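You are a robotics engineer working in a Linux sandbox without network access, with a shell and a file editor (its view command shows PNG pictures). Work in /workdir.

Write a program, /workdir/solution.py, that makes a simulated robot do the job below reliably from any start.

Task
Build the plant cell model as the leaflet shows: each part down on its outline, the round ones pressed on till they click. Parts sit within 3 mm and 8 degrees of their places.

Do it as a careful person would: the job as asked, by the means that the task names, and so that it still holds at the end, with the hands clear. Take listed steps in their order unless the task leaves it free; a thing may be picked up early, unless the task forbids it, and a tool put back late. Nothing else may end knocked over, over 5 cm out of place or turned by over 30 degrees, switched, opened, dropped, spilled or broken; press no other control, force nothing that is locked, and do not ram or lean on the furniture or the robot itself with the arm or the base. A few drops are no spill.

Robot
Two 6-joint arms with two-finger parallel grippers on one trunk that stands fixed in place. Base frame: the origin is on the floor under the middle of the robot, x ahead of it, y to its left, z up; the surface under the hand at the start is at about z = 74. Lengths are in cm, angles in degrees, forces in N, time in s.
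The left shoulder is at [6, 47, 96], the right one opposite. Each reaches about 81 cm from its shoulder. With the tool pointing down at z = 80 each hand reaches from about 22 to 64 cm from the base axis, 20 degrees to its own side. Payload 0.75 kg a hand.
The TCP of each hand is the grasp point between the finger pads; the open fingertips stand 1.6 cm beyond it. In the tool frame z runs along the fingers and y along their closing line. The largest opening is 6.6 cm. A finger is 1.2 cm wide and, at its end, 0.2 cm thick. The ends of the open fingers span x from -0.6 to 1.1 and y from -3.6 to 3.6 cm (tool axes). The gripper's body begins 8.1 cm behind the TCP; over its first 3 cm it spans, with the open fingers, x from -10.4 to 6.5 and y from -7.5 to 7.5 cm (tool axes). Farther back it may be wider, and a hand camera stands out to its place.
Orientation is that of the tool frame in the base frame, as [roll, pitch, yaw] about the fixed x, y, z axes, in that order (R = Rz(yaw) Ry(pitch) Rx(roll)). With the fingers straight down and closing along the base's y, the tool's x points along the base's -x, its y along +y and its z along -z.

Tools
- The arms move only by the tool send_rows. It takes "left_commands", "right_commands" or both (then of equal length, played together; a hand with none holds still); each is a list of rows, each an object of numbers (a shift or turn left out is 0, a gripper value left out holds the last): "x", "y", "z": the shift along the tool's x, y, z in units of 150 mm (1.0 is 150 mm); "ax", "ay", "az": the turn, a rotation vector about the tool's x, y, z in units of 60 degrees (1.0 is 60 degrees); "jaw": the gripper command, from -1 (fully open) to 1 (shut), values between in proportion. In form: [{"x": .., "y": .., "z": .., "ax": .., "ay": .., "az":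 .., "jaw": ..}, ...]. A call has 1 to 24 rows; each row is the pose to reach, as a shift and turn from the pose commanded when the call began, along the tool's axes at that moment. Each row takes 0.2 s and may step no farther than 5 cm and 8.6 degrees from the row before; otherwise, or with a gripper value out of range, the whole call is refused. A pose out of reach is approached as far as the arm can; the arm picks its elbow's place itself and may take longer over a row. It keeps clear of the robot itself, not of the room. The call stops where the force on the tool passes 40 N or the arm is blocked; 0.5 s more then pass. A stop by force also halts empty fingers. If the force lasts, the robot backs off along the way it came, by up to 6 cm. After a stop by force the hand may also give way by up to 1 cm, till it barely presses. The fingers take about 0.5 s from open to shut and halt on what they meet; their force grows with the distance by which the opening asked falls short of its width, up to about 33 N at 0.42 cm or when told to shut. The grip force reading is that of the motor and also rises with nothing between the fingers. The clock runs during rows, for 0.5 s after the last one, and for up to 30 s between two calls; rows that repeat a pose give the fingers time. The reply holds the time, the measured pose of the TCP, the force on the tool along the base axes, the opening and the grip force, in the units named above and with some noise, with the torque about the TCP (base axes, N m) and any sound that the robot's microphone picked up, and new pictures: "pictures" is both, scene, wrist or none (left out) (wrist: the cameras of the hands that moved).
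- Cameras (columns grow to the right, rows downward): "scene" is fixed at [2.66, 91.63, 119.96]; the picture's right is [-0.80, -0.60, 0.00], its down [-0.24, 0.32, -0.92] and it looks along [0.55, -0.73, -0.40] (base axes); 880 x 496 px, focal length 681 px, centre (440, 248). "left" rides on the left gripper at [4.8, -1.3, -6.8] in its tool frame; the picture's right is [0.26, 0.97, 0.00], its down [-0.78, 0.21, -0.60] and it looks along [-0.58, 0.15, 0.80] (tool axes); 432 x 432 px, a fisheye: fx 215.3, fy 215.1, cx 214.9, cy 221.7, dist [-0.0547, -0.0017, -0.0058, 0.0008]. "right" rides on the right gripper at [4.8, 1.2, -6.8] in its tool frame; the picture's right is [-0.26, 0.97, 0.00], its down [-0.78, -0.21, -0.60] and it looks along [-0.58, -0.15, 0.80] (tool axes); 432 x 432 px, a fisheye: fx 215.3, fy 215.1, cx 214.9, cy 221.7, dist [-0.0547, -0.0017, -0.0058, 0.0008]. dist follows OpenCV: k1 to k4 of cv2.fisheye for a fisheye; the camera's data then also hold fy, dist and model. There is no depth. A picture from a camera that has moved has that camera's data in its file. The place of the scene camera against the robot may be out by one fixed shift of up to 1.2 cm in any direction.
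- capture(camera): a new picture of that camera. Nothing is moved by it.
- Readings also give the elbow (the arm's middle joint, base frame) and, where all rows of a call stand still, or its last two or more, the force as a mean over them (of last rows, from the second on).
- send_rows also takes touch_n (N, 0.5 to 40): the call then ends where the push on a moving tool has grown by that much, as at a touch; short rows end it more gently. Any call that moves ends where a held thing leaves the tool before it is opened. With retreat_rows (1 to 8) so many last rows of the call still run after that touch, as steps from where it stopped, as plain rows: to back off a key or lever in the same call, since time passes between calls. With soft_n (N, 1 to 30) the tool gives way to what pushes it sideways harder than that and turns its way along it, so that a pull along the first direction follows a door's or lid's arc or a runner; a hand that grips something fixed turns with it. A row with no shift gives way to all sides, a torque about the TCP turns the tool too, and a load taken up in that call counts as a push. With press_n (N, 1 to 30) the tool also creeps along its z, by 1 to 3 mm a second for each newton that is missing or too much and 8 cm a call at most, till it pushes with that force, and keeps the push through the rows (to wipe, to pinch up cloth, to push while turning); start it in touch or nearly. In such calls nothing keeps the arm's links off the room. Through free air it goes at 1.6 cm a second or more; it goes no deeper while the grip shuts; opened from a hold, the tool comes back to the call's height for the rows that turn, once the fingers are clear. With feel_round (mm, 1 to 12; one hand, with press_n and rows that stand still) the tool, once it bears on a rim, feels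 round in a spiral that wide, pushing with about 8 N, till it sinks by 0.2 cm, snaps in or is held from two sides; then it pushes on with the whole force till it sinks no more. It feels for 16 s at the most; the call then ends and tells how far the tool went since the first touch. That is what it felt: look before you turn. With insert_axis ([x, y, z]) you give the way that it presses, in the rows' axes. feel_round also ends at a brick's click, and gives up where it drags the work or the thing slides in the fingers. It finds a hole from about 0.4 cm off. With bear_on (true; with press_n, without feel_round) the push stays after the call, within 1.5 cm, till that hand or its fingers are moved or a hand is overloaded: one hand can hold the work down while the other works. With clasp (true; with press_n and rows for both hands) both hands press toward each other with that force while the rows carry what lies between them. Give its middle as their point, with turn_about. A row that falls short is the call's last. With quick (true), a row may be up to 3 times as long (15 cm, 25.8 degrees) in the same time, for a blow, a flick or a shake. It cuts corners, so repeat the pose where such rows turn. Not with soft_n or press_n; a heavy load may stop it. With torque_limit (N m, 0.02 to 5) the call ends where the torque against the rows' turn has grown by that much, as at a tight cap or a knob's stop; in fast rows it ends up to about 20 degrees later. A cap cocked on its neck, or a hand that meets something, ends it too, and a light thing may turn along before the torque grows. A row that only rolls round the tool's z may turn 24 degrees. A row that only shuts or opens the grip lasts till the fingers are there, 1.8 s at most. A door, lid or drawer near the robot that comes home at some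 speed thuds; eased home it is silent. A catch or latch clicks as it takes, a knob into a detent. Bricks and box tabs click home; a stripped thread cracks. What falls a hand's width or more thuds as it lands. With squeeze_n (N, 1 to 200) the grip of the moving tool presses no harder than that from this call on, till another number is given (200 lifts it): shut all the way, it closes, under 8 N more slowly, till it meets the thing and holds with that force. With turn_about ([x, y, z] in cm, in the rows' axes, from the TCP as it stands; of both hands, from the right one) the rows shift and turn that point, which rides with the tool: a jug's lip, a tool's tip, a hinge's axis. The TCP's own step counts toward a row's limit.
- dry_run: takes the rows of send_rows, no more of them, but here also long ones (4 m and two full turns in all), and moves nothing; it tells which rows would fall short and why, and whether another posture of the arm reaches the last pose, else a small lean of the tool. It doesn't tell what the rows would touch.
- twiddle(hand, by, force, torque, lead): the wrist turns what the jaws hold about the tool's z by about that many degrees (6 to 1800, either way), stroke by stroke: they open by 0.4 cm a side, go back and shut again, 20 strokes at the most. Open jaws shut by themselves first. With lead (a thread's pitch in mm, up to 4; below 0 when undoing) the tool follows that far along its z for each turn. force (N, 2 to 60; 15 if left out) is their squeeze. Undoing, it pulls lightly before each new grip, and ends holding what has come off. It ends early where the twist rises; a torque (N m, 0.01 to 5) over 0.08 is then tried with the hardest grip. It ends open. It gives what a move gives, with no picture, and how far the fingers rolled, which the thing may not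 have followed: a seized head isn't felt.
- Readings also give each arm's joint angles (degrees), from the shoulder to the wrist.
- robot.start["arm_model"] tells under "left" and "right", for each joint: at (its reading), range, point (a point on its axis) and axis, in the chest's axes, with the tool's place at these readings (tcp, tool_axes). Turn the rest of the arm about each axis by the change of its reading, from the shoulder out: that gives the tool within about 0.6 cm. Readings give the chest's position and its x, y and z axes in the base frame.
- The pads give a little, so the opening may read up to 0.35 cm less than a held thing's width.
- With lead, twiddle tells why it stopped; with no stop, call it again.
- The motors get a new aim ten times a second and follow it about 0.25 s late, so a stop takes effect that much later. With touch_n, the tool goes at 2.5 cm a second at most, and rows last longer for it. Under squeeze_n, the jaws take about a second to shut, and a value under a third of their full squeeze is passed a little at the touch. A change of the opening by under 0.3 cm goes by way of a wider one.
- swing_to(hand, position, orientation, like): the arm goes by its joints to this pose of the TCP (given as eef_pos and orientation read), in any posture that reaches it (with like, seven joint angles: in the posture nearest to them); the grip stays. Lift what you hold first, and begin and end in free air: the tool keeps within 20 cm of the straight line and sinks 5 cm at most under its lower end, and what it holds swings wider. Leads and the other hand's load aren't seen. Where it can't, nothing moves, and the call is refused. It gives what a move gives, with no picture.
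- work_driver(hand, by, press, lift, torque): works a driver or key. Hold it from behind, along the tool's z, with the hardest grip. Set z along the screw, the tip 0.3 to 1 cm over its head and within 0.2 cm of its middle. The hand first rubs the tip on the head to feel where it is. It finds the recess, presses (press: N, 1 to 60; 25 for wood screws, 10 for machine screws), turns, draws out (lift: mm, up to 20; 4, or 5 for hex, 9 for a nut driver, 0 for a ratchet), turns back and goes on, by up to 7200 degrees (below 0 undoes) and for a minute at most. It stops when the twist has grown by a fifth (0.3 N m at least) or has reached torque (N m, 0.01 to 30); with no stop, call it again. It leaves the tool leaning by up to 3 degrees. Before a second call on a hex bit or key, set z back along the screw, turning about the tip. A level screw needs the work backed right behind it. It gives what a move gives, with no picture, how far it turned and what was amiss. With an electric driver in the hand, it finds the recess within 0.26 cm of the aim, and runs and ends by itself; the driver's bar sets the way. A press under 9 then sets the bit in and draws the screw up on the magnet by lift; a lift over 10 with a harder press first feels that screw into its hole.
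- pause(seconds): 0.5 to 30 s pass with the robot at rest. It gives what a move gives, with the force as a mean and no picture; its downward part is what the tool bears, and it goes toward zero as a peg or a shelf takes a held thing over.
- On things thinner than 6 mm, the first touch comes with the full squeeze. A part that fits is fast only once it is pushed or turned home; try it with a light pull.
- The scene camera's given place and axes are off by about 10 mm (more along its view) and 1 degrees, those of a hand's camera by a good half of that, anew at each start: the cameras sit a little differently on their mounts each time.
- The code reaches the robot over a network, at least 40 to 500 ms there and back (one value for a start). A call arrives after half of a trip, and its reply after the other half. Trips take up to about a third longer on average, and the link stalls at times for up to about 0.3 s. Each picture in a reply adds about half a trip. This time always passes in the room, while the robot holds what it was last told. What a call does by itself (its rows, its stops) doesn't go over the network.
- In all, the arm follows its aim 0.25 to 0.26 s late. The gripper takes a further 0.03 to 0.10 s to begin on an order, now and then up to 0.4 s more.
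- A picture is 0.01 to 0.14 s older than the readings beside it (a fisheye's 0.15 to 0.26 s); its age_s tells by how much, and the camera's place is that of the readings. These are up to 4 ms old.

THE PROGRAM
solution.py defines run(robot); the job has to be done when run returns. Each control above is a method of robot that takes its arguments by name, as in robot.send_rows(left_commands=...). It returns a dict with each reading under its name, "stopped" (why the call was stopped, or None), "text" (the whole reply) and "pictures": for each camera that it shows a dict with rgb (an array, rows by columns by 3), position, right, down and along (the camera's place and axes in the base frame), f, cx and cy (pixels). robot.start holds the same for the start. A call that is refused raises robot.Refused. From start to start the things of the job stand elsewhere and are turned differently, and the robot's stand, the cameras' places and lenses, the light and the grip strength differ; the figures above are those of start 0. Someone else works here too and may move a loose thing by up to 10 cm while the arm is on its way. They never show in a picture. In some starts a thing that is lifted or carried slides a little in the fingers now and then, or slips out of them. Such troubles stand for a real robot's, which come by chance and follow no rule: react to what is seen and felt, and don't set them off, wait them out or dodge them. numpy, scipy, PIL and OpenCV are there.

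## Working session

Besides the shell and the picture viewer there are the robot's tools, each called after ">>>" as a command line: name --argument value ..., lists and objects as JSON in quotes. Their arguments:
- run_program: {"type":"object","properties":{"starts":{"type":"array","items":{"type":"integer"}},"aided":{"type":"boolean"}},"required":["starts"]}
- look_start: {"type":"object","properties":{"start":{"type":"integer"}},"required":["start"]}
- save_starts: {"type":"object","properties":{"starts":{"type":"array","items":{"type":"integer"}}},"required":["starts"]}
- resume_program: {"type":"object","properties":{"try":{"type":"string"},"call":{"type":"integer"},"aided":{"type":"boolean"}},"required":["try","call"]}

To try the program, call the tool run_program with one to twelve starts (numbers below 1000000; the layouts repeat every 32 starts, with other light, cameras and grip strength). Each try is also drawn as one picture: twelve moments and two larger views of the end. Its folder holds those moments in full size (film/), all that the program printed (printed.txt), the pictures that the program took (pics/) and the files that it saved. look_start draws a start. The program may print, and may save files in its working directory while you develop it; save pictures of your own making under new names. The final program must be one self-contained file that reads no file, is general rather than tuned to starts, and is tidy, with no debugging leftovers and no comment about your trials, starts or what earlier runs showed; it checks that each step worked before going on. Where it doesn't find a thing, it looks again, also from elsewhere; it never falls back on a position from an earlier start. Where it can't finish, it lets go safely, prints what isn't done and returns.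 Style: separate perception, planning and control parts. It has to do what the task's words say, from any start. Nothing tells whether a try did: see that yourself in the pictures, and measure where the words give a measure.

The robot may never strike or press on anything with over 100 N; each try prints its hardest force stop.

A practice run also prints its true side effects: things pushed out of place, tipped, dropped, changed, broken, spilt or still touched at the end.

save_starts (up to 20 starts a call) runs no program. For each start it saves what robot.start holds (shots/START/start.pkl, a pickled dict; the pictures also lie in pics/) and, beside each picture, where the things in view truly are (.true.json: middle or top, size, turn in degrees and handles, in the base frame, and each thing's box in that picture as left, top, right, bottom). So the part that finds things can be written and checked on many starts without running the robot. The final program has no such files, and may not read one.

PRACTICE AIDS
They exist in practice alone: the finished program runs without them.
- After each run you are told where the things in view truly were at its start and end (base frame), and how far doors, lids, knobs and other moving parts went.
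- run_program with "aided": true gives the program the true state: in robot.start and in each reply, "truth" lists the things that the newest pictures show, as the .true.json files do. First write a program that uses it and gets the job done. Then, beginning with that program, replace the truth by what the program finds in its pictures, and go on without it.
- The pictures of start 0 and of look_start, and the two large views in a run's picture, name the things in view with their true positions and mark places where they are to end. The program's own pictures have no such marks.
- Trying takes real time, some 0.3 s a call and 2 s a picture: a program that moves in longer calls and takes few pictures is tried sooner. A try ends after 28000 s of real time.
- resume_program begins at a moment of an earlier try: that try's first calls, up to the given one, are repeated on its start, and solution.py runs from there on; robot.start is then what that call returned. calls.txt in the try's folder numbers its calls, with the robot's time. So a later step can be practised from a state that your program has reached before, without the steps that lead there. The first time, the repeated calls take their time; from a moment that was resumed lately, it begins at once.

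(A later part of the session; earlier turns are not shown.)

>>> run_program --starts '[54,55,56,57,59,60,61,62,63,122,199,207]'

```text
start 54: the program ran to its end; ended at 853 s after 498 calls; force stops 0; side effects: none; picture: runs/035_start54/film.png
truly, at the start (base frame, cm): cell base middle [56.0, -2.0, 75.3], turned -90.0 degrees; blue vacuole middle [62.0, -36.5, 75.9], turned -5.0 degrees; green chloroplast middle [46.8, -46.9, 74.9], turned -145.0 degrees; green chloroplast middle [34.6, 5.2, 74.9], turned -140.0 degrees; green chloroplast middle [53.9, -48.7, 74.9], turned -26.0 degrees; orange mitochondrion middle [72.5, 38.4, 74.9], turned 8.0 degrees; orange mitochondrion middle [53.0, -38.4, 75.5], turned 149.0 degrees; orange mitochondrion middle [59.4, 35.3, 75.5], turned 35.0 degrees; pink golgi body middle [58.3, -29.5, 75.5], turned 130.0 degrees; teal reticulum middle [63.0, 21.4, 75.5], turned -143.0 degrees; yellow reticulum middle [48.0, 28.9, 75.5], turned -81.0 degrees; purple nucleus middle [53.6, 20.1, 76.0], turned 173.0 degrees; red vesicle middle [48.9, 39.4, 74.9], turned 149.0 degrees; white starch grain middle [39.6, -34.5, 75.0], turned 133.0 degrees; black nucleolus middle [35.3, 27.2, 74.8], turned 163.0 degrees; parts board middle [57.0, 27.5, 74.5], turned -90.0 degrees
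truly, at the end (base frame, cm): cell base middle [36.4, -2.2, 75.3], turned -91.0 degrees; blue vacuole middle [36.4, -5.4, 77.3], turned 90.0 degrees; green chloroplast middle [43.0, -10.0, 76.9], turned -106.0 degrees; green chloroplast middle [36.3, -13.4, 76.9], turned 179.0 degrees; green chloroplast middle [44.0, 2.0, 76.9], turned 97.0 degrees; orange mitochondrion middle [42.8, -4.1, 76.9], turned -71.0 degrees; orange mitochondrion middle [29.6, -9.3, 76.9], turned -102.0 degrees; orange mitochondrion middle [43.8, 7.7, 76.9], turned 119.0 degrees; pink golgi body middle [29.8, -2.9, 76.9], turned 100.0 degrees; teal reticulum middle [32.9, 6.7, 76.9], turned -99.0 degrees; yellow reticulum middle [28.8, 4.5, 76.9], turned -90.0 degrees; purple nucleus middle [38.3, 6.4, 77.5], turned -67.0 degrees; red vesicle middle [32.3, 1.3, 76.9], turned -106.0 degrees; red vesicle middle [30.8, -13.1, 76.9], turned 17.0 degrees; white starch grain middle [40.1, 1.4, 77.0], turned 72.0 degrees; black nucleolus middle [38.3, 6.4, 79.1], turned 21.0 degrees

start 55: the program ran to its end; ended at 970 s after 514 calls; force stops 0; side effects: none; picture: runs/035_start55/film.png
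truly, at the start (base frame, cm): cell base middle [56.0, 7.8, 75.3], turned -91.0 degrees; blue vacuole middle [62.0, -26.5, 75.9], turned -5.0 degrees; green chloroplast middle [35.4, -16.3, 74.9], turned -101.0 degrees; green chloroplast middle [36.8, 9.4, 74.9], turned -114.0 degrees; green chloroplast middle [56.2, -16.0, 75.5], turned 174.0 degrees; orange mitochondrion middle [64.1, 34.5, 75.5], turned 105.0 degrees; orange mitochondrion middle [39.0, -34.0, 74.9], turned 130.0 degrees; orange mitochondrion middle [52.4, 43.2, 75.5], turned 72.0 degrees; pink golgi body middle [33.4, -24.4, 74.9], turned -109.0 degrees; teal reticulum middle [38.3, 26.2, 74.9], turned -49.0 degrees; yellow reticulum middle [34.4, 38.2, 74.9], turned -48.0 degrees; purple nucleus middle [43.5, 53.9, 75.4], turned -45.0 degrees; red vesicle middle [60.2, 43.3, 75.5], turned 156.0 degrees; red vesicle middle [43.3, -17.1, 74.9], turned 70.0 degrees; white starch grain middle [65.6, -33.3, 75.0], turned -10.0 degrees; black nucleolus middle [43.0, 45.2, 74.8], turned -8.0 degrees
truly, at the end (base frame, cm): cell base middle [37.2, 8.2, 75.3], turned -90.0 degrees; blue vacuole middle [37.3, 5.0, 77.3], turned 89.0 degrees; green chloroplast middle [37.1, -3.1, 76.9], turned 180.0 degrees; green chloroplast middle [44.7, 12.3, 76.9], turned -83.0 degrees; green chloroplast middle [43.7, 0.3, 76.9], turned -106.0 degrees; orange mitochondrion middle [43.6, 6.3, 76.9], turned 109.0 degrees; orange mitochondrion middle [30.3, 1.1, 76.9], turned 78.0 degrees; orange mitochondrion middle [44.5, 18.1, 76.9], turned -60.0 degrees; pink golgi body middle [30.7, 7.5, 76.9], turned -80.0 degrees; teal reticulum middle [33.7, 17.0, 76.9], turned 82.0 degrees; yellow reticulum middle [29.5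, 14.9, 76.9], turned -90.0 degrees; purple nucleus middle [39.0, 16.8, 77.5], turned 133.0 degrees; red vesicle middle [33.0, 11.6, 76.9], turned -82.0 degrees; red vesicle middle [31.6, -2.7, 76.9], turned 114.0 degrees; white starch grain middle [40.8, 11.8, 77.0], turned -131.0 degrees; black nucleolus middle [39.0, 16.8, 79.1], turned 51.0 degrees

start 56: the program ran to its end; ended at 1077 s after 653 calls; force stops 0; side effects: none; picture: runs/035_start56/film.png
truly, at the start (base frame, cm): cell base middle [52.9, -5.9, 75.3], turned -86.0 degrees; blue vacuole middle [59.7, -34.5, 75.9], turned -69.0 degrees; green chloroplast middle [43.3, -27.1, 75.5], turned 153.0 degrees; green chloroplast middle [42.7, 30.7, 75.5], turned 158.0 degrees; green chloroplast middle [35.5, -13.1, 74.9], turned 142.0 degrees; orange mitochondrion middle [31.1, 1.4, 74.9], turned 135.0 degrees; orange mitochondrion middle [24.7, -38.6, 74.9], turned -81.0 degrees; orange mitochondrion middle [42.6, 18.4, 75.5], turned -114.0 degrees; pink golgi body middle [34.8, -47.8, 74.9], turned -75.0 degrees; teal reticulum middle [55.7, 23.6, 75.5], turned 23.0 degrees; yellow reticulum middle [29.0, 15.2, 74.9], turned -22.0 degrees; purple nucleus middle [73.9, 23.5, 75.4], turned -54.0 degrees; red vesicle middle [62.4, 13.3, 75.5], turned 163.0 degrees; red vesicle middle [49.8, -43.9, 75.5], turned -165.0 degrees; white starch grain middle [31.9, -30.1, 75.0], turned -141.0 degrees; black nucleolus middle [36.3, 12.7, 74.8], turned -89.0 degrees
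truly, at the end (base frame, cm): cell base middle [38.6, -6.3, 75.3], turned -87.0 degrees; blue vacuole middle [38.8, -9.5, 77.3], turned -87.0 degrees; green chloroplast middle [39.2, -17.6, 76.9], turned -177.0 degrees; green chloroplast middle [45.9, -1.8, 76.9], turned -79.0 degrees; green chloroplast middle [45.6, -13.8, 76.9], turned 78.0 degrees; orange mitochondrion middle [32.2, -13.8, 76.9], turned 81.0 degrees; orange mitochondrion middle [45.1, -7.8, 76.9], turned 113.0 degrees; orange mitochondrion middle [45.3, 4.0, 76.9], turned 123.0 degrees; pink golgi body middle [32.1, -7.4, 76.9], turned 101.0 degrees; teal reticulum middle [34.5, 2.3, 76.9], turned -95.0 degrees; yellow reticulum middle [30.5, -0.1, 76.9], turned -87.0 degrees; purple nucleus middle [39.9, 2.4, 77.5], turned 2.0 degrees; red vesicle middle [34.2, -3.1, 76.9], turned 134.0 degrees; red vesicle middle [33.6, -17.6, 76.9], turned 93.0 degrees; white starch grain middle [42.0, -2.5, 77.0], turned -119.0 degrees; black nucleolus middle [39.9, 2.4, 79.1], turned -29.0 degrees

start 57: the program ran to its end; ended at 1054 s after 518 calls; force stops 0; side effects: none; picture: runs/035_start57/film.png
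truly, at the start (base frame, cm): cell base middle [51.0, 3.0, 75.3], turned -90.0 degrees; blue vacuole middle [57.0, -31.5, 75.9], turned -5.0 degrees; green chloroplast middle [38.1, -21.7, 74.9], turned -116.0 degrees; green chloroplast middle [53.3, 34.7, 75.5], turned -81.0 degrees; green chloroplast middle [53.1, -18.9, 75.5], turned -170.0 degrees; orange mitochondrion middle [36.1, 15.4, 74.9], turned 104.0 degrees; orange mitochondrion middle [39.2, -41.6, 74.9], turned -117.0 degrees; orange mitochondrion middle [42.5, 20.6, 74.9], turned -2.0 degrees; pink golgi body middle [63.7, -42.0, 74.9], turned -68.0 degrees; teal reticulum middle [56.8, 25.0, 75.5], turned 135.0 degrees; yellow reticulum middle [66.4, 35.5, 74.9], turned -84.0 degrees; purple nucleus middle [36.4, 33.7, 75.4], turned -73.0 degrees; red vesicle middle [65.6, 15.8, 74.9], turned 31.0 degrees; red vesicle middle [49.6, -31.1, 75.5], turned -174.0 degrees; white starch grain middle [44.6, -31.8, 75.6], turned 120.0 degrees; black nucleolus middle [31.2, 17.4, 74.8], turned 35.0 degrees
truly, at the end (base frame, cm): cell base middle [36.8, 3.4, 75.3], turned -90.0 degrees; blue vacuole middle [36.9, 0.2, 77.3], turned 90.0 degrees; green chloroplast middle [36.8, -7.9, 76.9], turned -180.0 degrees; green chloroplast middle [44.2, 7.6, 76.9], turned 98.0 degrees; green chloroplast middle [43.4, -4.3, 76.9], turned -105.0 degrees; orange mitochondrion middle [43.9, 13.4, 76.9], turned -60.0 degrees; orange mitochondrion middle [30.0, -3.8, 76.9], turned -102.0 degrees; orange mitochondrion middle [43.2, 1.6, 76.9], turned -70.0 degrees; pink golgi body middle [30.2, 2.6, 76.9], turned 100.0 degrees; teal reticulum middle [33.2, 12.2, 76.9], turned 82.0 degrees; yellow reticulum middle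 [29.0, 10.0, 76.9], turned -90.0 degrees; purple nucleus middle [38.5, 12.0, 77.5], turned -36.0 degrees; red vesicle middle [32.6, 6.8, 76.9], turned -93.0 degrees; red vesicle middle [31.3, -7.6, 76.9], turned -83.0 degrees; white starch grain middle [40.4, 7.0, 77.0], turned -110.0 degrees; black nucleolus middle [38.5, 12.0, 79.1], turned 146.0 degrees

start 59: the program ran to its end; ended at 1065 s after 586 calls; force stops 0; side effects: none; picture: runs/035_start59/film.png
truly, at the start (base frame, cm): cell base middle [51.0, 3.0, 75.3], turned -90.0 degrees; blue vacuole middle [51.5, -41.0, 75.3], turned 0.0 degrees; green chloroplast middle [32.6, 5.5, 74.9], turned 143.0 degrees; green chloroplast middle [43.1, 29.9, 75.5], turned 77.0 degrees; green chloroplast middle [61.9, -33.5, 75.5], turned -112.0 degrees; orange mitochondrion middle [30.0, 27.5, 74.9], turned -140.0 degrees; orange mitochondrion middle [46.9, -31.3, 75.5], turned 93.0 degrees; orange mitochondrion middle [34.7, 20.2, 74.9], turned -62.0 degrees; pink golgi body middle [31.4, -10.9, 74.9], turned 67.0 degrees; teal reticulum middle [45.1, 37.4, 75.5], turned 125.0 degrees; yellow reticulum middle [29.6, 37.9, 74.9], turned 101.0 degrees; purple nucleus middle [52.9, 32.8, 76.0], turned 175.0 degrees; red vesicle middle [74.1, 41.9, 74.9], turned 46.0 degrees; red vesicle middle [34.8, -31.2, 74.9], turned 168.0 degrees; white starch grain middle [50.9, -14.8, 75.0], turned 13.0 degrees; black nucleolus middle [71.9, 32.7, 74.8], turned -119.0 degrees
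truly, at the end (base frame, cm): cell base middle [37.6, 3.2, 75.3], turned -89.0 degrees; blue vacuole middle [37.8, 0.1, 77.3], turned 91.0 degrees; green chloroplast middle [37.9, -8.0, 76.9], turned 1.0 degrees; green chloroplast middle [45.0, 7.6, 76.9], turned -81.0 degrees; green chloroplast middle [44.3, -4.4, 76.9], turned -103.0 degrees; orange mitochondrion middle [44.0, 1.6, 76.9], turned -69.0 degrees; orange mitochondrion middle [31.0, -4.1, 76.9], turned 79.0 degrees; orange mitochondrion middle [44.6, 13.4, 76.9], turned 121.0 degrees; pink golgi body middle [31.0, 2.3, 76.9], turned 101.0 degrees; teal reticulum middle [33.8, 11.9, 76.9], turned 83.0 degrees; yellow reticulum middle [29.8, 9.7, 76.9], turned 92.0 degrees; purple nucleus middle [39.2, 11.9, 77.5], turned 146.0 degrees; red vesicle middle [33.3, 6.6, 76.9], turned 94.0 degrees; red vesicle middle [32.3, -7.9, 76.9], turned 123.0 degrees; white starch grain middle [41.1, 6.9, 77.0], turned -71.0 degrees; black nucleolus middle [39.2, 11.9, 79.1], turned -72.0 degrees

start 60: the program ran to its end; ended at 798 s after 504 calls; force stops 0; side effects: none; picture: runs/035_start60/film.png
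truly, at the start (base frame, cm): cell base middle [51.0, -7.0, 75.3], turned -90.0 degrees; blue vacuole middle [50.6, -39.5, 75.9], turned -153.0 degrees; green chloroplast middle [46.7, -49.1, 74.9], turned 152.0 degrees; green chloroplast middle [52.7, 24.8, 75.5], turned 96.0 degrees; green chloroplast middle [59.5, -32.0, 75.5], turned 5.0 degrees; orange mitochondrion middle [30.5, 1.6, 74.9], turned 57.0 degrees; orange mitochondrion middle [33.2, -27.2, 74.9], turned -141.0 degrees; orange mitochondrion middle [75.7, 27.7, 74.9], turned 77.0 degrees; pink golgi body middle [51.8, -31.5, 75.5], turned 10.0 degrees; teal reticulum middle [59.3, 24.2, 75.5], turned -161.0 degrees; yellow reticulum middle [51.2, 17.4, 75.5], turned -139.0 degrees; purple nucleus middle [59.8, 15.7, 76.0], turned 95.0 degrees; red vesicle middle [37.6, 32.9, 74.9], turned -135.0 degrees; red vesicle middle [55.9, -50.6, 74.9], turned 77.0 degrees; white starch grain middle [54.0, -24.8, 75.0], turned -164.0 degrees; black nucleolus middle [41.7, 36.9, 74.8], turned 106.0 degrees
truly, at the end (base frame, cm): cell base middle [37.3, -7.3, 75.3], turned -91.0 degrees; blue vacuole middle [37.3, -10.4, 77.3], turned -91.0 degrees; green chloroplast middle [43.8, -15.2, 76.9], turned 74.0 degrees; green chloroplast middle [44.8, -3.1, 76.9], turned 97.0 degrees; green chloroplast middle [37.2, -18.5, 76.9], turned -1.0 degrees; orange mitochondrion middle [30.4, -14.4, 76.9], turned 77.0 degrees; orange mitochondrion middle [43.6, -9.1, 76.9], turned -71.0 degrees; orange mitochondrion middle [44.6, 2.6, 76.9], turned -61.0 degrees; pink golgi body middle [30.7, -8.0, 76.9], turned 100.0 degrees; teal reticulum middle [33.7, 1.6, 76.9], turned 81.0 degrees; yellow reticulum middle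 [29.6, -0.6, 76.9], turned 89.0 degrees; purple nucleus middle [39.1, 1.3, 77.5], turned 65.0 degrees; red vesicle middle [33.1, -3.8, 76.9], turned 44.0 degrees; red vesicle middle [31.6, -18.2, 76.9], turned -134.0 degrees; white starch grain middle [40.9, -3.7, 77.0], turned 138.0 degrees; black nucleolus middle [39.1, 1.3, 79.1], turned 136.0 degrees

start 61: the program ran to its end; ended at 868 s after 514 calls; force stops 0; side effects: none; picture: runs/035_start61/film.png
truly, at the start (base frame, cm): cell base middle [45.8, -3.2, 75.3], turned 178.0 degrees; blue vacuole middle [57.5, -21.7, 75.3], turned 173.0 degrees; green chloroplast middle [32.6, -30.2, 74.9], turned -98.0 degrees; green chloroplast middle [32.4, 20.7, 74.9], turned -102.0 degrees; green chloroplast middle [49.1, -32.0, 75.5], turned 98.0 degrees; orange mitochondrion middle [43.4, 29.6, 75.5], turned 75.0 degrees; orange mitochondrion middle [44.5, -29.1, 75.5], turned -117.0 degrees; orange mitochondrion middle [62.1, 34.2, 74.9], turned -4.0 degrees; pink golgi body middle [40.2, -20.6, 74.9], turned -145.0 degrees; teal reticulum middle [55.0, 34.8, 74.9], turned -177.0 degrees; yellow reticulum middle [49.7, 21.6, 75.5], turned -61.0 degrees; purple nucleus middle [59.5, 15.6, 76.0], turned -114.0 degrees; red vesicle middle [39.9, 34.3, 74.9], turned -59.0 degrees; red vesicle middle [50.5, -52.0, 74.9], turned -6.0 degrees; white starch grain middle [46.6, -23.8, 75.0], turned -98.0 degrees; black nucleolus middle [69.6, 20.1, 74.8], turned 105.0 degrees
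truly, at the end (base frame, cm): cell base middle [39.9, -2.8, 75.3], turned 178.0 degrees; blue vacuole middle [36.7, -2.5, 77.3], turned 177.0 degrees; green chloroplast middle [31.8, -9.0, 76.9], turned -18.0 degrees; green chloroplast middle [28.7, -2.3, 76.9], turned -92.0 degrees; green chloroplast middle [43.8, -10.5, 76.9], turned 5.0 degrees; orange mitochondrion middle [33.0, 4.3, 76.9], turned -15.0 degrees; orange mitochondrion middle [37.9, -9.1, 76.9], turned -162.0 degrees; orange mitochondrion middle [49.6, -10.4, 76.9], turned 27.0 degrees; pink golgi body middle [39.4, 4.0, 76.9], turned 8.0 degrees; teal reticulum middle [48.8, 0.5, 76.9], turned 169.0 degrees; yellow reticulum middle [46.8, 4.6, 76.9], turned -3.0 degrees; purple nucleus middle [48.4, -4.9, 77.5], turned -134.0 degrees; red vesicle middle [43.5, 1.3, 76.9], turned -28.0 degrees; red vesicle middle [29.2, 3.2, 76.9], turned -57.0 degrees; white starch grain middle [43.4, -6.5, 77.0], turned 5.0 degrees; black nucleolus middle [48.4, -4.9, 79.1], turned -62.0 degrees

start 62: the program ran to its end; ended at 810 s after 481 calls; force stops 0; side effects: none; picture: runs/035_start62/film.png
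truly, at the start (base frame, cm): cell base middle [51.0, 3.0, 75.3], turned -90.0 degrees; blue vacuole middle [34.1, -18.9, 75.3], turned 103.0 degrees; green chloroplast middle [26.4, -29.9, 74.9], turned -68.0 degrees; green chloroplast middle [74.6, 32.2, 74.9], turned 29.0 degrees; green chloroplast middle [32.8, 5.8, 74.9], turned -44.0 degrees; orange mitochondrion middle [34.0, 21.3, 74.9], turned -80.0 degrees; orange mitochondrion middle [64.3, -40.3, 74.9], turned 47.0 degrees; orange mitochondrion middle [54.8, 36.3, 75.5], turned 0.0 degrees; pink golgi body middle [42.7, -25.6, 75.5], turned -88.0 degrees; teal reticulum middle [61.3, 38.7, 75.5], turned 127.0 degrees; yellow reticulum middle [31.6, 28.3, 74.9], turned 89.0 degrees; purple nucleus middle [43.0, 27.2, 76.0], turned -149.0 degrees; red vesicle middle [57.2, 20.8, 74.9], turned 31.0 degrees; red vesicle middle [46.4, -19.4, 75.5], turned -155.0 degrees; white starch grain middle [45.9, -40.5, 75.0], turned 78.0 degrees; black nucleolus middle [49.0, 44.9, 74.8], turned -1.0 degrees
truly, at the end (base frame, cm): cell base middle [36.9, 3.4, 75.3], turned -89.0 degrees; blue vacuole middle [37.1, 0.2, 77.3], turned 91.0 degrees; green chloroplast middle [43.6, -4.3, 76.9], turned 76.0 degrees; green chloroplast middle [44.4, 7.7, 76.9], turned 98.0 degrees; green chloroplast middle [37.0, -7.9, 76.9], turned 1.0 degrees; orange mitochondrion middle [44.0, 13.5, 76.9], turned 120.0 degrees; orange mitochondrion middle [30.2, -3.8, 76.9], turned 79.0 degrees; orange mitochondrion middle [43.3, 1.7, 76.9], turned -69.0 degrees; pink golgi body middle [30.4, 2.6, 76.9], turned -79.0 degrees; teal reticulum middle [33.2, 12.1, 76.9], turned 83.0 degrees; yellow reticulum middle [29.1, 9.9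, 76.9], turned 91.0 degrees; purple nucleus middle [38.6, 12.0, 77.5], turned 60.0 degrees; red vesicle middle [32.7, 6.8, 76.9], turned -119.0 degrees; red vesicle middle [31.5, -7.6, 76.9], turned -73.0 degrees; white starch grain middle [40.5, 7.1, 77.0], turned -146.0 degrees; black nucleolus middle [38.6, 12.0, 79.1], turned 49.0 degrees

start 63: the program ran to its end; ended at 885 s after 496 calls; force stops 0; side effects: none; picture: runs/035_start63/film.png
truly, at the start (base frame, cm): cell base middle [52.0, 4.5, 75.3], turned -88.0 degrees; blue vacuole middle [60.5, -39.9, 75.3], turned 168.0 degrees; green chloroplast middle [44.2, -33.1, 75.5], turned 21.0 degrees; green chloroplast middle [74.3, 38.0, 74.9], turned 7.0 degrees; green chloroplast middle [58.0, -24.1, 75.5], turned -90.0 degrees; orange mitochondrion middle [33.7, -2.5, 74.9], turned 134.0 degrees; orange mitochondrion middle [50.8, -42.0, 74.9], turned -176.0 degrees; orange mitochondrion middle [44.3, 30.9, 75.5], turned -168.0 degrees; pink golgi body middle [34.7, -38.4, 74.9], turned 10.0 degrees; teal reticulum middle [31.9, 41.0, 74.9], turned -11.0 degrees; yellow reticulum middle [71.0, 30.4, 74.9], turned -54.0 degrees; purple nucleus middle [51.9, 37.3, 76.0], turned 144.0 degrees; red vesicle middle [31.0, 23.7, 74.9], turned -91.0 degrees; red vesicle middle [60.8, -33.5, 75.5], turned 31.0 degrees; white starch grain middle [59.1, -14.4, 75.0], turned 76.0 degrees; black nucleolus middle [37.0, 6.9, 74.8], turned -92.0 degrees
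truly, at the end (base frame, cm): cell base middle [36.9, 4.8, 75.3], turned -88.0 degrees; blue vacuole middle [37.1, 1.6, 77.3], turned -88.0 degrees; green chloroplast middle [37.3, -6.5, 76.9], turned 2.0 degrees; green chloroplast middle [44.2, 9.3, 76.9], turned 100.0 degrees; green chloroplast middle [43.8, -2.7, 76.9], turned -103.0 degrees; orange mitochondrion middle [43.4, 3.3, 76.9], turned 113.0 degrees; orange mitochondrion middle [30.4, -2.6, 76.9], turned -100.0 degrees; orange mitochondrion middle [43.7, 15.1, 76.9], turned 122.0 degrees; pink golgi body middle [30.3, 3.8, 76.9], turned 102.0 degrees; teal reticulum middle [32.9, 13.5, 76.9], turned -96.0 degrees; yellow reticulum middle [29.0, 11.1, 76.9], turned -88.0 degrees; purple nucleus middle [38.4, 13.5, 77.5], turned 10.0 degrees; red vesicle middle [32.6, 8.0, 76.9], turned 110.0 degrees; red vesicle middle [31.8, -6.4, 76.9], turned -25.0 degrees; white starch grain middle [40.3, 8.5, 77.0], turned 47.0 degrees; black nucleolus middle [38.4, 13.5, 79.1], turned -153.0 degrees

start 122: the program ran to its end; ended at 946 s after 513 calls; force stops 0; side effects: none; picture: runs/035_start122/film.png
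truly, at the start (base frame, cm): cell base middle [51.8, 4.4, 75.3], turned -87.0 degrees; blue vacuole middle [57.5, -27.7, 75.9], turned -113.0 degrees; green chloroplast middle [48.7, -28.9, 75.5], turned -88.0 degrees; green chloroplast middle [51.3, 30.2, 75.5], turned 171.0 degrees; green chloroplast middle [46.2, -42.5, 74.9], turned -85.0 degrees; orange mitochondrion middle [34.1, 7.2, 74.9], turned 123.0 degrees; orange mitochondrion middle [30.3, -37.0, 74.9], turned -89.0 degrees; orange mitochondrion middle [73.5, 30.9, 74.9], turned 78.0 degrees; pink golgi body middle [34.3, -15.2, 74.9], turned 136.0 degrees; teal reticulum middle [58.9, 45.4, 74.9], turned 0.0 degrees; yellow reticulum middle [51.4, 37.3, 75.5], turned 76.0 degrees; purple nucleus middle [58.4, 31.2, 76.0], turned -6.0 degrees; red vesicle middle [37.2, 35.7, 74.8], turned -103.0 degrees; red vesicle middle [69.0, -39.8, 74.9], turned 127.0 degrees; white starch grain middle [50.4, -17.1, 75.6], turned 19.0 degrees; black nucleolus middle [39.1, 44.4, 74.8], turned 118.0 degrees
truly, at the end (base frame, cm): cell base middle [37.6, 4.9, 75.3], turned -86.0 degrees; blue vacuole middle [37.8, 1.7, 77.3], turned -86.0 degrees; green chloroplast middle [38.4, -6.4, 76.9], turned 4.0 degrees; green chloroplast middle [44.8, 9.5, 76.9], turned 102.0 degrees; green chloroplast middle [44.7, -2.5, 76.9], turned 79.0 degrees; orange mitochondrion middle [44.1, 15.3, 76.9], turned -56.0 degrees; orange mitochondrion middle [31.3, -2.8, 76.9], turned -98.0 degrees; orange mitochondrion middle [44.1, 3.5, 76.9], turned 114.0 degrees; pink golgi body middle [31.1, 3.7, 76.9], turned -76.0 degrees; teal reticulum middle [33.4, 13.4, 76.9], turned 86.0 degrees; yellow reticulum middle [29.5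, 10.9, 76.9], turned -86.0 degrees; purple nucleus middle [38.8, 13.6, 77.5], turned 117.0 degrees; red vesicle middle [33.2, 8.0, 76.9], turned 148.0 degrees; red vesicle middle [32.8, -6.5, 76.9], turned 147.0 degrees; white starch grain middle [40.9, 8.7, 77.0], turned 142.0 degrees; black nucleolus middle [38.8, 13.6, 79.1], turned -102.0 degrees

start 199: the program ran to its end; ended at 937 s after 564 calls; force stops 0; side effects: none; picture: runs/035_start199/film.png
truly, at the start (base frame, cm): cell base middle [51.4, 1.8, 75.3], turned -90.0 degrees; blue vacuole middle [60.3, -29.7, 75.9], turned 82.0 degrees; green chloroplast middle [32.3, 4.0, 74.9], turned 114.0 degrees; green chloroplast middle [59.1, 34.4, 75.5], turned 156.0 degrees; green chloroplast middle [31.0, -34.7, 74.9], turned -61.0 degrees; orange mitochondrion middle [49.2, 40.8, 75.5], turned -27.0 degrees; orange mitochondrion middle [40.9, -39.5, 74.9], turned 62.0 degrees; orange mitochondrion middle [25.0, 25.4, 74.9], turned 31.0 degrees; pink golgi body middle [31.5, -10.6, 74.9], turned 90.0 degrees; teal reticulum middle [42.8, 51.1, 74.9], turned -98.0 degrees; yellow reticulum middle [38.6, 43.5, 74.9], turned 86.0 degrees; purple nucleus middle [59.5, 28.5, 76.0], turned -90.0 degrees; red vesicle middle [37.3, 10.0, 74.9], turned -65.0 degrees; red vesicle middle [55.5, -16.7, 75.5], turned 97.0 degrees; white starch grain middle [68.6, -38.7, 75.0], turned -50.0 degrees; black nucleolus middle [45.5, 26.3, 75.4], turned -42.0 degrees
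truly, at the end (base frame, cm): cell base middle [37.9, 2.2, 75.3], turned -90.0 degrees; blue vacuole middle [38.0, -1.0, 77.3], turned 90.0 degrees; green chloroplast middle [37.9, -9.1, 76.9], turned 0.0 degrees; green chloroplast middle [45.4, 6.4, 76.9], turned 98.0 degrees; green chloroplast middle [44.5, -5.6, 76.9], turned -105.0 degrees; orange mitochondrion middle [45.2, 12.1, 76.9], turned -60.0 degrees; orange mitochondrion middle [31.1, -5.0, 76.9], turned 78.0 degrees; orange mitochondrion middle [44.3, 0.3, 76.9], turned 110.0 degrees; pink golgi body middle [31.4, 1.4, 76.9], turned -80.0 degrees; teal reticulum middle [34.4, 10.9, 76.9], turned 82.0 degrees; yellow reticulum middle [30.3, 8.8, 76.9], turned 90.0 degrees; purple nucleus middle [39.8, 10.8, 77.5], turned 46.0 degrees; red vesicle middle [33.8, 5.6, 76.9], turned 79.0 degrees; red vesicle middle [32.4, -8.8, 76.9], turned -114.0 degrees; white starch grain middle [41.6, 5.8, 77.0], turned -19.0 degrees; black nucleolus middle [39.8, 10.8, 79.1], turned -116.0 degrees

start 207: the program ran to its end; ended at 932 s after 582 calls; force stops 0; side effects: none; picture: runs/035_start207/film.png
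truly, at the start (base frame, cm): cell base middle [52.8, 4.0, 75.3], turned -92.0 degrees; blue vacuole middle [31.1, -29.1, 75.3], turned -121.0 degrees; green chloroplast middle [43.1, -18.0, 75.5], turned -165.0 degrees; green chloroplast middle [31.0, 12.8, 74.9], turned -7.0 degrees; green chloroplast middle [31.1, -16.6, 74.9], turned 73.0 degrees; orange mitochondrion middle [36.4, 19.8, 74.9], turned -100.0 degrees; orange mitochondrion middle [65.5, -31.0, 74.9], turned -83.0 degrees; orange mitochondrion middle [48.4, 31.6, 75.5], turned 74.0 degrees; pink golgi body middle [59.1, -39.9, 74.9], turned 89.0 degrees; teal reticulum middle [28.6, 36.4, 74.9], turned 9.0 degrees; yellow reticulum middle [25.4, 25.2, 74.9], turned 161.0 degrees; purple nucleus middle [74.2, 34.9, 75.4], turned -66.0 degrees; red vesicle middle [52.8, 37.6, 75.5], turned -14.0 degrees; red vesicle middle [62.9, -38.4, 74.9], turned -112.0 degrees; white starch grain middle [37.1, -13.0, 75.0], turned 172.0 degrees; black nucleolus middle [37.2, 5.5, 74.8], turned -176.0 degrees
truly, at the end (base frame, cm): cell base middle [47.8, 4.5, 75.3], turned -92.0 degrees; blue vacuole middle [47.7, 1.3, 77.3], turned 89.0 degrees; green chloroplast middle [54.1, -3.5, 76.9], turned -108.0 degrees; green chloroplast middle [55.4, 8.4, 76.9], turned 96.0 degrees; green chloroplast middle [47.4, -6.8, 76.9], turned -2.0 degrees; orange mitochondrion middle [55.3, 14.2, 76.9], turned 118.0 degrees; orange mitochondrion middle [40.7, -2.5, 76.9], turned -103.0 degrees; orange mitochondrion middle [54.1, 2.5, 76.9], turned 108.0 degrees; pink golgi body middle [41.2, 3.9, 76.9], turned -82.0 degrees; teal reticulum middle [44.5, 13.4, 76.9], turned -100.0 degrees; yellow reticulum middle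 [40.3, 11.3, 76.9], turned 88.0 degrees; purple nucleus middle [49.9, 13.0, 77.5], turned -85.0 degrees; red vesicle middle [43.7, 8.0, 76.9], turned -105.0 degrees; red vesicle middle [41.9, -6.3, 76.9], turned -70.0 degrees; white starch grain middle [51.5, 8.0, 77.0], turned -12.0 degrees; black nucleolus middle [49.9, 13.0, 79.1], turned 39.0 degrees
```

```bash
cd /workdir; cp solution.py dev/final_035.py; cat dev/chk.py; cd dev; python3 chk.py <<'E'
54: 36.4 -2.2 -91|36.4 -5.4 77.3 90,43.0 -10.0 76.9 -106,36.3 -13.4 76.9 179,44.0 2.0 76.9 97,42.8 -4.1 76.9 -71,29.6 -9.3 76.9 -102,43.8 7.7 76.9 119,29.8 -2.9 76.9 100,32.9 6.7 76.9 -99,28.8 4.5 76.9 -90,38.3 6.4 77.5 -67,32.3 1.3 76.9 -106,30.8 -13.1 76.9 17,40.1 1.4 77.0 72,38.3 6.4 79.1 21
55: 37.2 8.2 -90|37.3 5.0 77.3 89,37.1 -3.1 76.9 180,44.7 12.3 76.9 -83,43.7 0.3 76.9 -106,43.6 6.3 76.9 109,30.3 1.1 76.9 78,44.5 18.1 76.9 -60,30.7 7.5 76.9 -80,33.7 17.0 76.9 82,29.5 14.9 76.9 -90,39.0 16.8 77.5 133,33.0 11.6 76.9 -82,31.6 -2.7 76.9 114,40.8 11.8 77.0 -131,39.0 16.8 79.1 51
56: 38.6 -6.3 -87|38.8 -9.5 77.3 -87,39.2 -17.6 76.9 -177,45.9 -1.8 76.9 -79,45.6 -13.8 76.9 78,32.2 -13.8 76.9 81,45.1 -7.8 76.9 113,45.3 4.0 76.9 123,32.1 -7.4 76.9 101,34.5 2.3 76.9 -95,30.5 -0.1 76.9 -87,39.9 2.4 77.5 2,34.2 -3.1 76.9 134,33.6 -17.6 76.9 93,42.0 -2.5 77.0 -119,39.9 2.4 79.1 -29
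57: 36.8 3.4 -90|36.9 0.2 77.3 90,36.8 -7.9 76.9 -180,44.2 7.6 76.9 98,43.4 -4.3 76.9 -105,43.9 13.4 76.9 -60,30.0 -3.8 76.9 -102,43.2 1.6 76.9 -70,30.2 2.6 76.9 100,33.2 12.2 76.9 82,29.0 10.0 76.9 -90,38.5 12.0 77.5 -36,32.6 6.8 76.9 -93,31.3 -7.6 76.9 -83,40.4 7.0 77.0 -110,38.5 12.0 79.1 146
59: 37.6 3.2 -89|37.8 0.1 77.3 91,37.9 -8.0 76.9 1,45.0 7.6 76.9 -81,44.3 -4.4 76.9 -103,44.0 1.6 76.9 -69,31.0 -4.1 76.9 79,44.6 13.4 76.9 121,31.0 2.3 76.9 101,33.8 11.9 76.9 83,29.8 9.7 76.9 92,39.2 11.9 77.5 146,33.3 6.6 76.9 94,32.3 -7.9 76.9 123,41.1 6.9 77.0 -71,39.2 11.9 79.1 -72
60: 37.3 -7.3 -91|37.3 -10.4 77.3 -91,43.8 -15.2 76.9 74,44.8 -3.1 76.9 97,37.2 -18.5 76.9 -1,30.4 -14.4 76.9 77,43.6 -9.1 76.9 -71,44.6 2.6 76.9 -61,30.7 -8.0 76.9 100,33.7 1.6 76.9 81,29.6 -0.6 76.9 89,39.1 1.3 77.5 65,33.1 -3.8 76.9 44,31.6 -18.2 76.9 -134,40.9 -3.7 77.0 138,39.1 1.3 79.1 136
61: 39.9 -2.8 178|36.7 -2.5 77.3 177,31.8 -9.0 76.9 -18,28.7 -2.3 76.9 -92,43.8 -10.5 76.9 5,33.0 4.3 76.9 -15,37.9 -9.1 76.9 -162,49.6 -10.4 76.9 27,39.4 4.0 76.9 8,48.8 0.5 76.9 169,46.8 4.6 76.9 -3,48.4 -4.9 77.5 -134,43.5 1.3 76.9 -28,29.2 3.2 76.9 -57,43.4 -6.5 77.0 5,48.4 -4.9 79.1 -62
62: 36.9 3.4 -89|37.1 0.2 77.3 91,43.6 -4.3 76.9 76,44.4 7.7 76.9 98,37.0 -7.9 76.9 1,44.0 13.5 76.9 120,30.2 -3.8 76.9 79,43.3 1.7 76.9 -69,30.4 2.6 76.9 -79,33.2 12.1 76.9 83,29.1 9.9 76.9 91,38.6 12.0 77.5 60,32.7 6.8 76.9 -119,31.5 -7.6 76.9 -73,40.5 7.1 77.0 -146,38.6 12.0 79.1 49
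63: 36.9 4.8 -88|37.1 1.6 77.3 -88,37.3 -6.5 76.9 2,44.2 9.3 76.9 100,43.8 -2.7 76.9 -103,43.4 3.3 76.9 113,30.4 -2.6 76.9 -100,43.7 15.1 76.9 122,30.3 3.8 76.9 102,32.9 13.5 76.9 -96,29.0 11.1 76.9 -88,38.4 13.5 77.5 10,32.6 8.0 76.9 110,31.8 -6.4 76.9 -25,40.3 8.5 77.0 47,38.4 13.5 79.1 -153
122: 37.6 4.9 -86|37.8 1.7 77.3 -86,38.4 -6.4 76.9 4,44.8 9.5 76.9 102,44.7 -2.5 76.9 79,44.1 15.3 76.9 -56,31.3 -2.8 76.9 -98,44.1 3.5 76.9 114,31.1 3.7 76.9 -76,33.4 13.4 76.9 86,29.5 10.9 76.9 -86,38.8 13.6 77.5 117,33.2 8.0 76.9 148,32.8 -6.5 76.9 147,40.9 8.7 77.0 142,38.8 13.6 79.1 -102
199: 37.9 2.2 -90|38.0 -1.0 77.3 90,37.9 -9.1 76.9 0,45.4 6.4 76.9 98,44.5 -5.6 76.9 -105,45.2 12.1 76.9 -60,31.1 -5.0 76.9 78,44.3 0.3 76.9 110,31.4 1.4 76.9 -80,34.4 10.9 76.9 82,30.3 8.8 76.9 90,39.8 10.8 77.5 46,33.8 5.6 76.9 79,32.4 -8.8 76.9 -114,41.6 5.8 77.0 -19,39.8 10.8 79.1 -116
207: 47.8 4.5 -92|47.7 1.3 77.3 89,54.1 -3.5 76.9 -108,55.4 8.4 76.9 96,47.4 -6.8 76.9 -2,55.3 14.2 76.9 118,40.7 -2.5 76.9 -103,54.1 2.5 76.9 108,41.2 3.9 76.9 -82,44.5 13.4 76.9 -100,40.3 11.3 76.9 88,49.9 13.0 77.5 -85,43.7 8.0 76.9 -105,41.9 -6.3 76.9 -70,51.5 8.0 77.0 -12,49.9 13.0 79.1 39
E
```

```text
# stdin: one line per start: "N: bx by byaw | x y z yaw ..." in the order of the run report
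import sys,numpy as np
S={'vac':[(3.2,0,0)],'chl':[(-4.2,7.5,8),(7.8,6.6,-15),(11.3,0,90)],'mit':[(-10,7.2,30),(1.8,6.4,20),(7.2,-6.8,-12)],'gol':[(.8,-6.6,10)],'tea':[(-8.8,-3.6,-8)],'yel':[(-6.6,-7.7,0)],'nuc':[(-8.6,1.8,None)],'ves':[(-3.4,-4.2,None),(11,-5.5,None)],'sta':[(-3.6,3.6,None)],'nol':[(-8.6,1.8,None)]}
Z=dict(vac=77.3,nuc=77.5,nol=79.1,sta=77.0)
O='vac chl chl chl mit mit mit gol tea yel nuc ves ves sta nol'.split()
for line in sys.stdin:
    if ':' not in line: continue
    n,r=line.split(':'); v=np.array(r.replace('|',' ').replace(',',' ').split(),float); b,P=v[:3],v[3:].reshape(-1,4); assert len(P)==15,(n,len(P))
    a=np.radians(b[2]); Q=(P[:,:2]-b[:2])@np.array([[np.cos(a),-np.sin(a)],[np.sin(a),np.cos(a)]]); d=[];t=[];z=[];used=set()
    for k,q,p in zip(O,Q,P):
        s=min(S[k],key=lambda s:np.hypot(*(q-s[:2]))); used.add((k,s)); d.append(np.hypot(*(q-s[:2])))
        t.append(0 if s[2] is None else abs((p[3]-b[2]-s[2]+90)%180-90)); z.append(abs(p[2]-Z.get(k,76.9)))
    ok=max(d)<=.3 and max(t)<=8 and max(z)<.05 and len(used)==15
    print(n,'OK ' if ok else 'BAD',f'worst {10*max(d):.1f} mm ({O[np.argmax(d)]}), {max(t):.0f} deg, dz {10*max(z):.0f} mm')
54 OK  worst 1.8 mm (chl), 1 deg, dz 0 mm
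55 OK  worst 1.4 mm (ves), 1 deg, dz 0 mm
56 OK  worst 0.9 mm (chl), 2 deg, dz 0 mm
57 OK  worst 1.0 mm (vac), 0 deg, dz 0 mm
59 OK  worst 1.8 mm (vac), 1 deg, dz 0 mm
60 OK  worst 1.6 mm (tea), 1 deg, dz 0 mm
61 OK  worst 1.9 mm (gol), 1 deg, dz 0 mm
62 OK  worst 1.4 mm (vac), 1 deg, dz 0 mm
63 OK  worst 1.0 mm (tea), 1 deg, dz 0 mm
122 OK  worst 1.1 mm (chl), 0 deg, dz 0 mm
199 OK  worst 1.4 mm (mit), 0 deg, dz 0 mm
207 OK  worst 0.7 mm (yel), 1 deg, dz 0 mm
```

View /workdir/runs/035_start122/film.png

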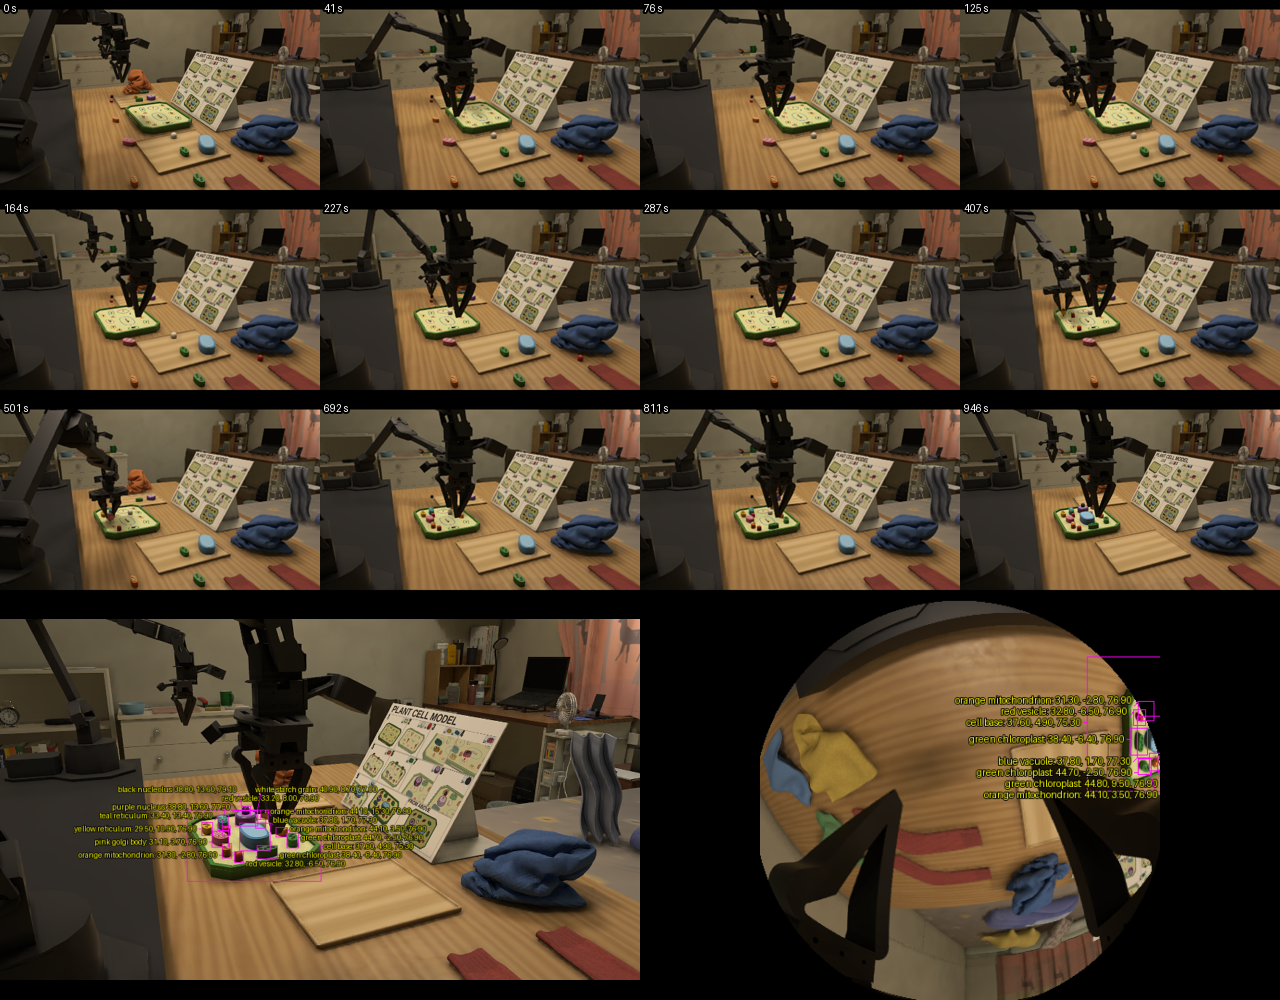

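```bash
cd /workdir; for d in runs/035_*; do echo "$d: printed=[$(cat $d/printed.txt | tr '\n' ' ' | cut -c1-200)]"; done; ls runs/035_start199; head -30 runs/035_start199/calls.txt; df -h /workdir | tail -1
```

```text
runs/035_start122: printed=[]
runs/035_start199: printed=[]
runs/035_start207: printed=[]
runs/035_start54: printed=[]
runs/035_start55: printed=[]
runs/035_start56: printed=[]
runs/035_start57: printed=[]
runs/035_start59: printed=[]
runs/035_start60: printed=[]
runs/035_start61: printed=[]
runs/035_start62: printed=[]
runs/035_start63: printed=[]
calls.txt
film
film.png
pics
printed.txt
solution.py
1 0.9 s swing_to
2 1.8 s swing_to
3 4.7 s send_rows
4 6.9 s send_rows
5 7.0 s capture
6 12.7 s send_rows
7 12.8 s capture
8 16.8 s send_rows
9 16.9 s capture
10 20.1 s send_rows
11 20.2 s capture
12 25.5 s send_rows
13 25.6 s capture
14 29.9 s send_rows
15 30.0 s capture
16 35.8 s send_rows
17 41.2 s send_rows
18 43.2 s send_rows
19 43.5 s capture
20 47.4 s send_rows
21 47.5 s capture
22 51.0 s send_rows
23 51.1 s capture
24 56.4 s send_rows
25 56.6 s capture
26 60.9 s send_rows
27 61.0 s capture
28 65.9 s send_rows
29 66.0 s capture
30 70.0 s send_rows
/dev/vda        252G   13G   69G  16% /
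```

```bash
cd /workdir; ls runs/035_start199/pics | wc -l; ls runs/035_start199/pics | tail -8; ls runs/035_start207/pics | wc -l; ls runs/035_start199/film; cat dev/mont.py; for d in runs/035_*; do echo "$d $(awk '{print $4}' $d/calls.txt | sort | uniq -c | tr '\n' ' ')"; done
```

```text
340
608_right.json
608_right.png
610_right.json
610_right.png
613_left.json
613_left.png
615_left.json
615_left.png
356
00_0s.png
01_41s.png
02_74s.png
03_119s.png
04_174s.png
05_224s.png
06_308s.png
07_386s.png
08_533s.png
09_742s.png
10_825s.png
11_937s.png
import sys,cv2,numpy as np
out=sys.argv[1]; cols=int(sys.argv[2]); sc=float(sys.argv[3]); fs=sys.argv[4:]
ims=[]
for f in fs:
    im=cv2.imread(f); im=cv2.resize(im,None,fx=sc,fy=sc,interpolation=cv2.INTER_CUBIC if sc>1 else cv2.INTER_AREA)
    cv2.putText(im,f.split('/')[-1][:-4],(2,12),0,0.45,(255,255,255),1); ims.append(im)
H=max(i.shape[0] for i in ims);W=max(i.shape[1] for i in ims)
ims=[cv2.copyMakeBorder(i,0,H-i.shape[0],0,W-i.shape[1],0) for i in ims]
while len(ims)%cols: ims.append(np.zeros_like(ims[0]))
cv2.imwrite(out,np.vstack([np.hstack(ims[i:i+cols]) for i in range(0,len(ims),cols)]))
runs/035_start122     153 capture     357 send_rows       3 swing_to 
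runs/035_start199     167 capture     395 send_rows       2 swing_to 
runs/035_start207     175 capture     405 send_rows       2 swing_to 
runs/035_start54     153 capture     343 send_rows       2 swing_to 
runs/035_start55     160 capture     351 send_rows       3 swing_to 
runs/035_start56     196 capture     454 send_rows       3 swing_to 
runs/035_start57     161 capture     355 send_rows       2 swing_to 
runs/035_start59     178 capture     406 send_rows       2 swing_to 
runs/035_start60     158 capture     344 send_rows       2 swing_to 
runs/035_start61     157 capture     354 send_rows       3 swing_to 
runs/035_start62     154 capture     325 send_rows       2 swing_to 
runs/035_start63     155 capture     339 send_rows       2 swing_to 
```

```bash
cd /workdir; mkdir -p v; python3 dev/mont.py v/m199.png 6 0.5 $(ls runs/035_start199/pics/*.png | tail -30); python3 dev/mont.py v/m207.png 6 0.5 $(ls runs/035_start207/pics/*.png | sed -n 24,53p)
```

```text
(no output)
```

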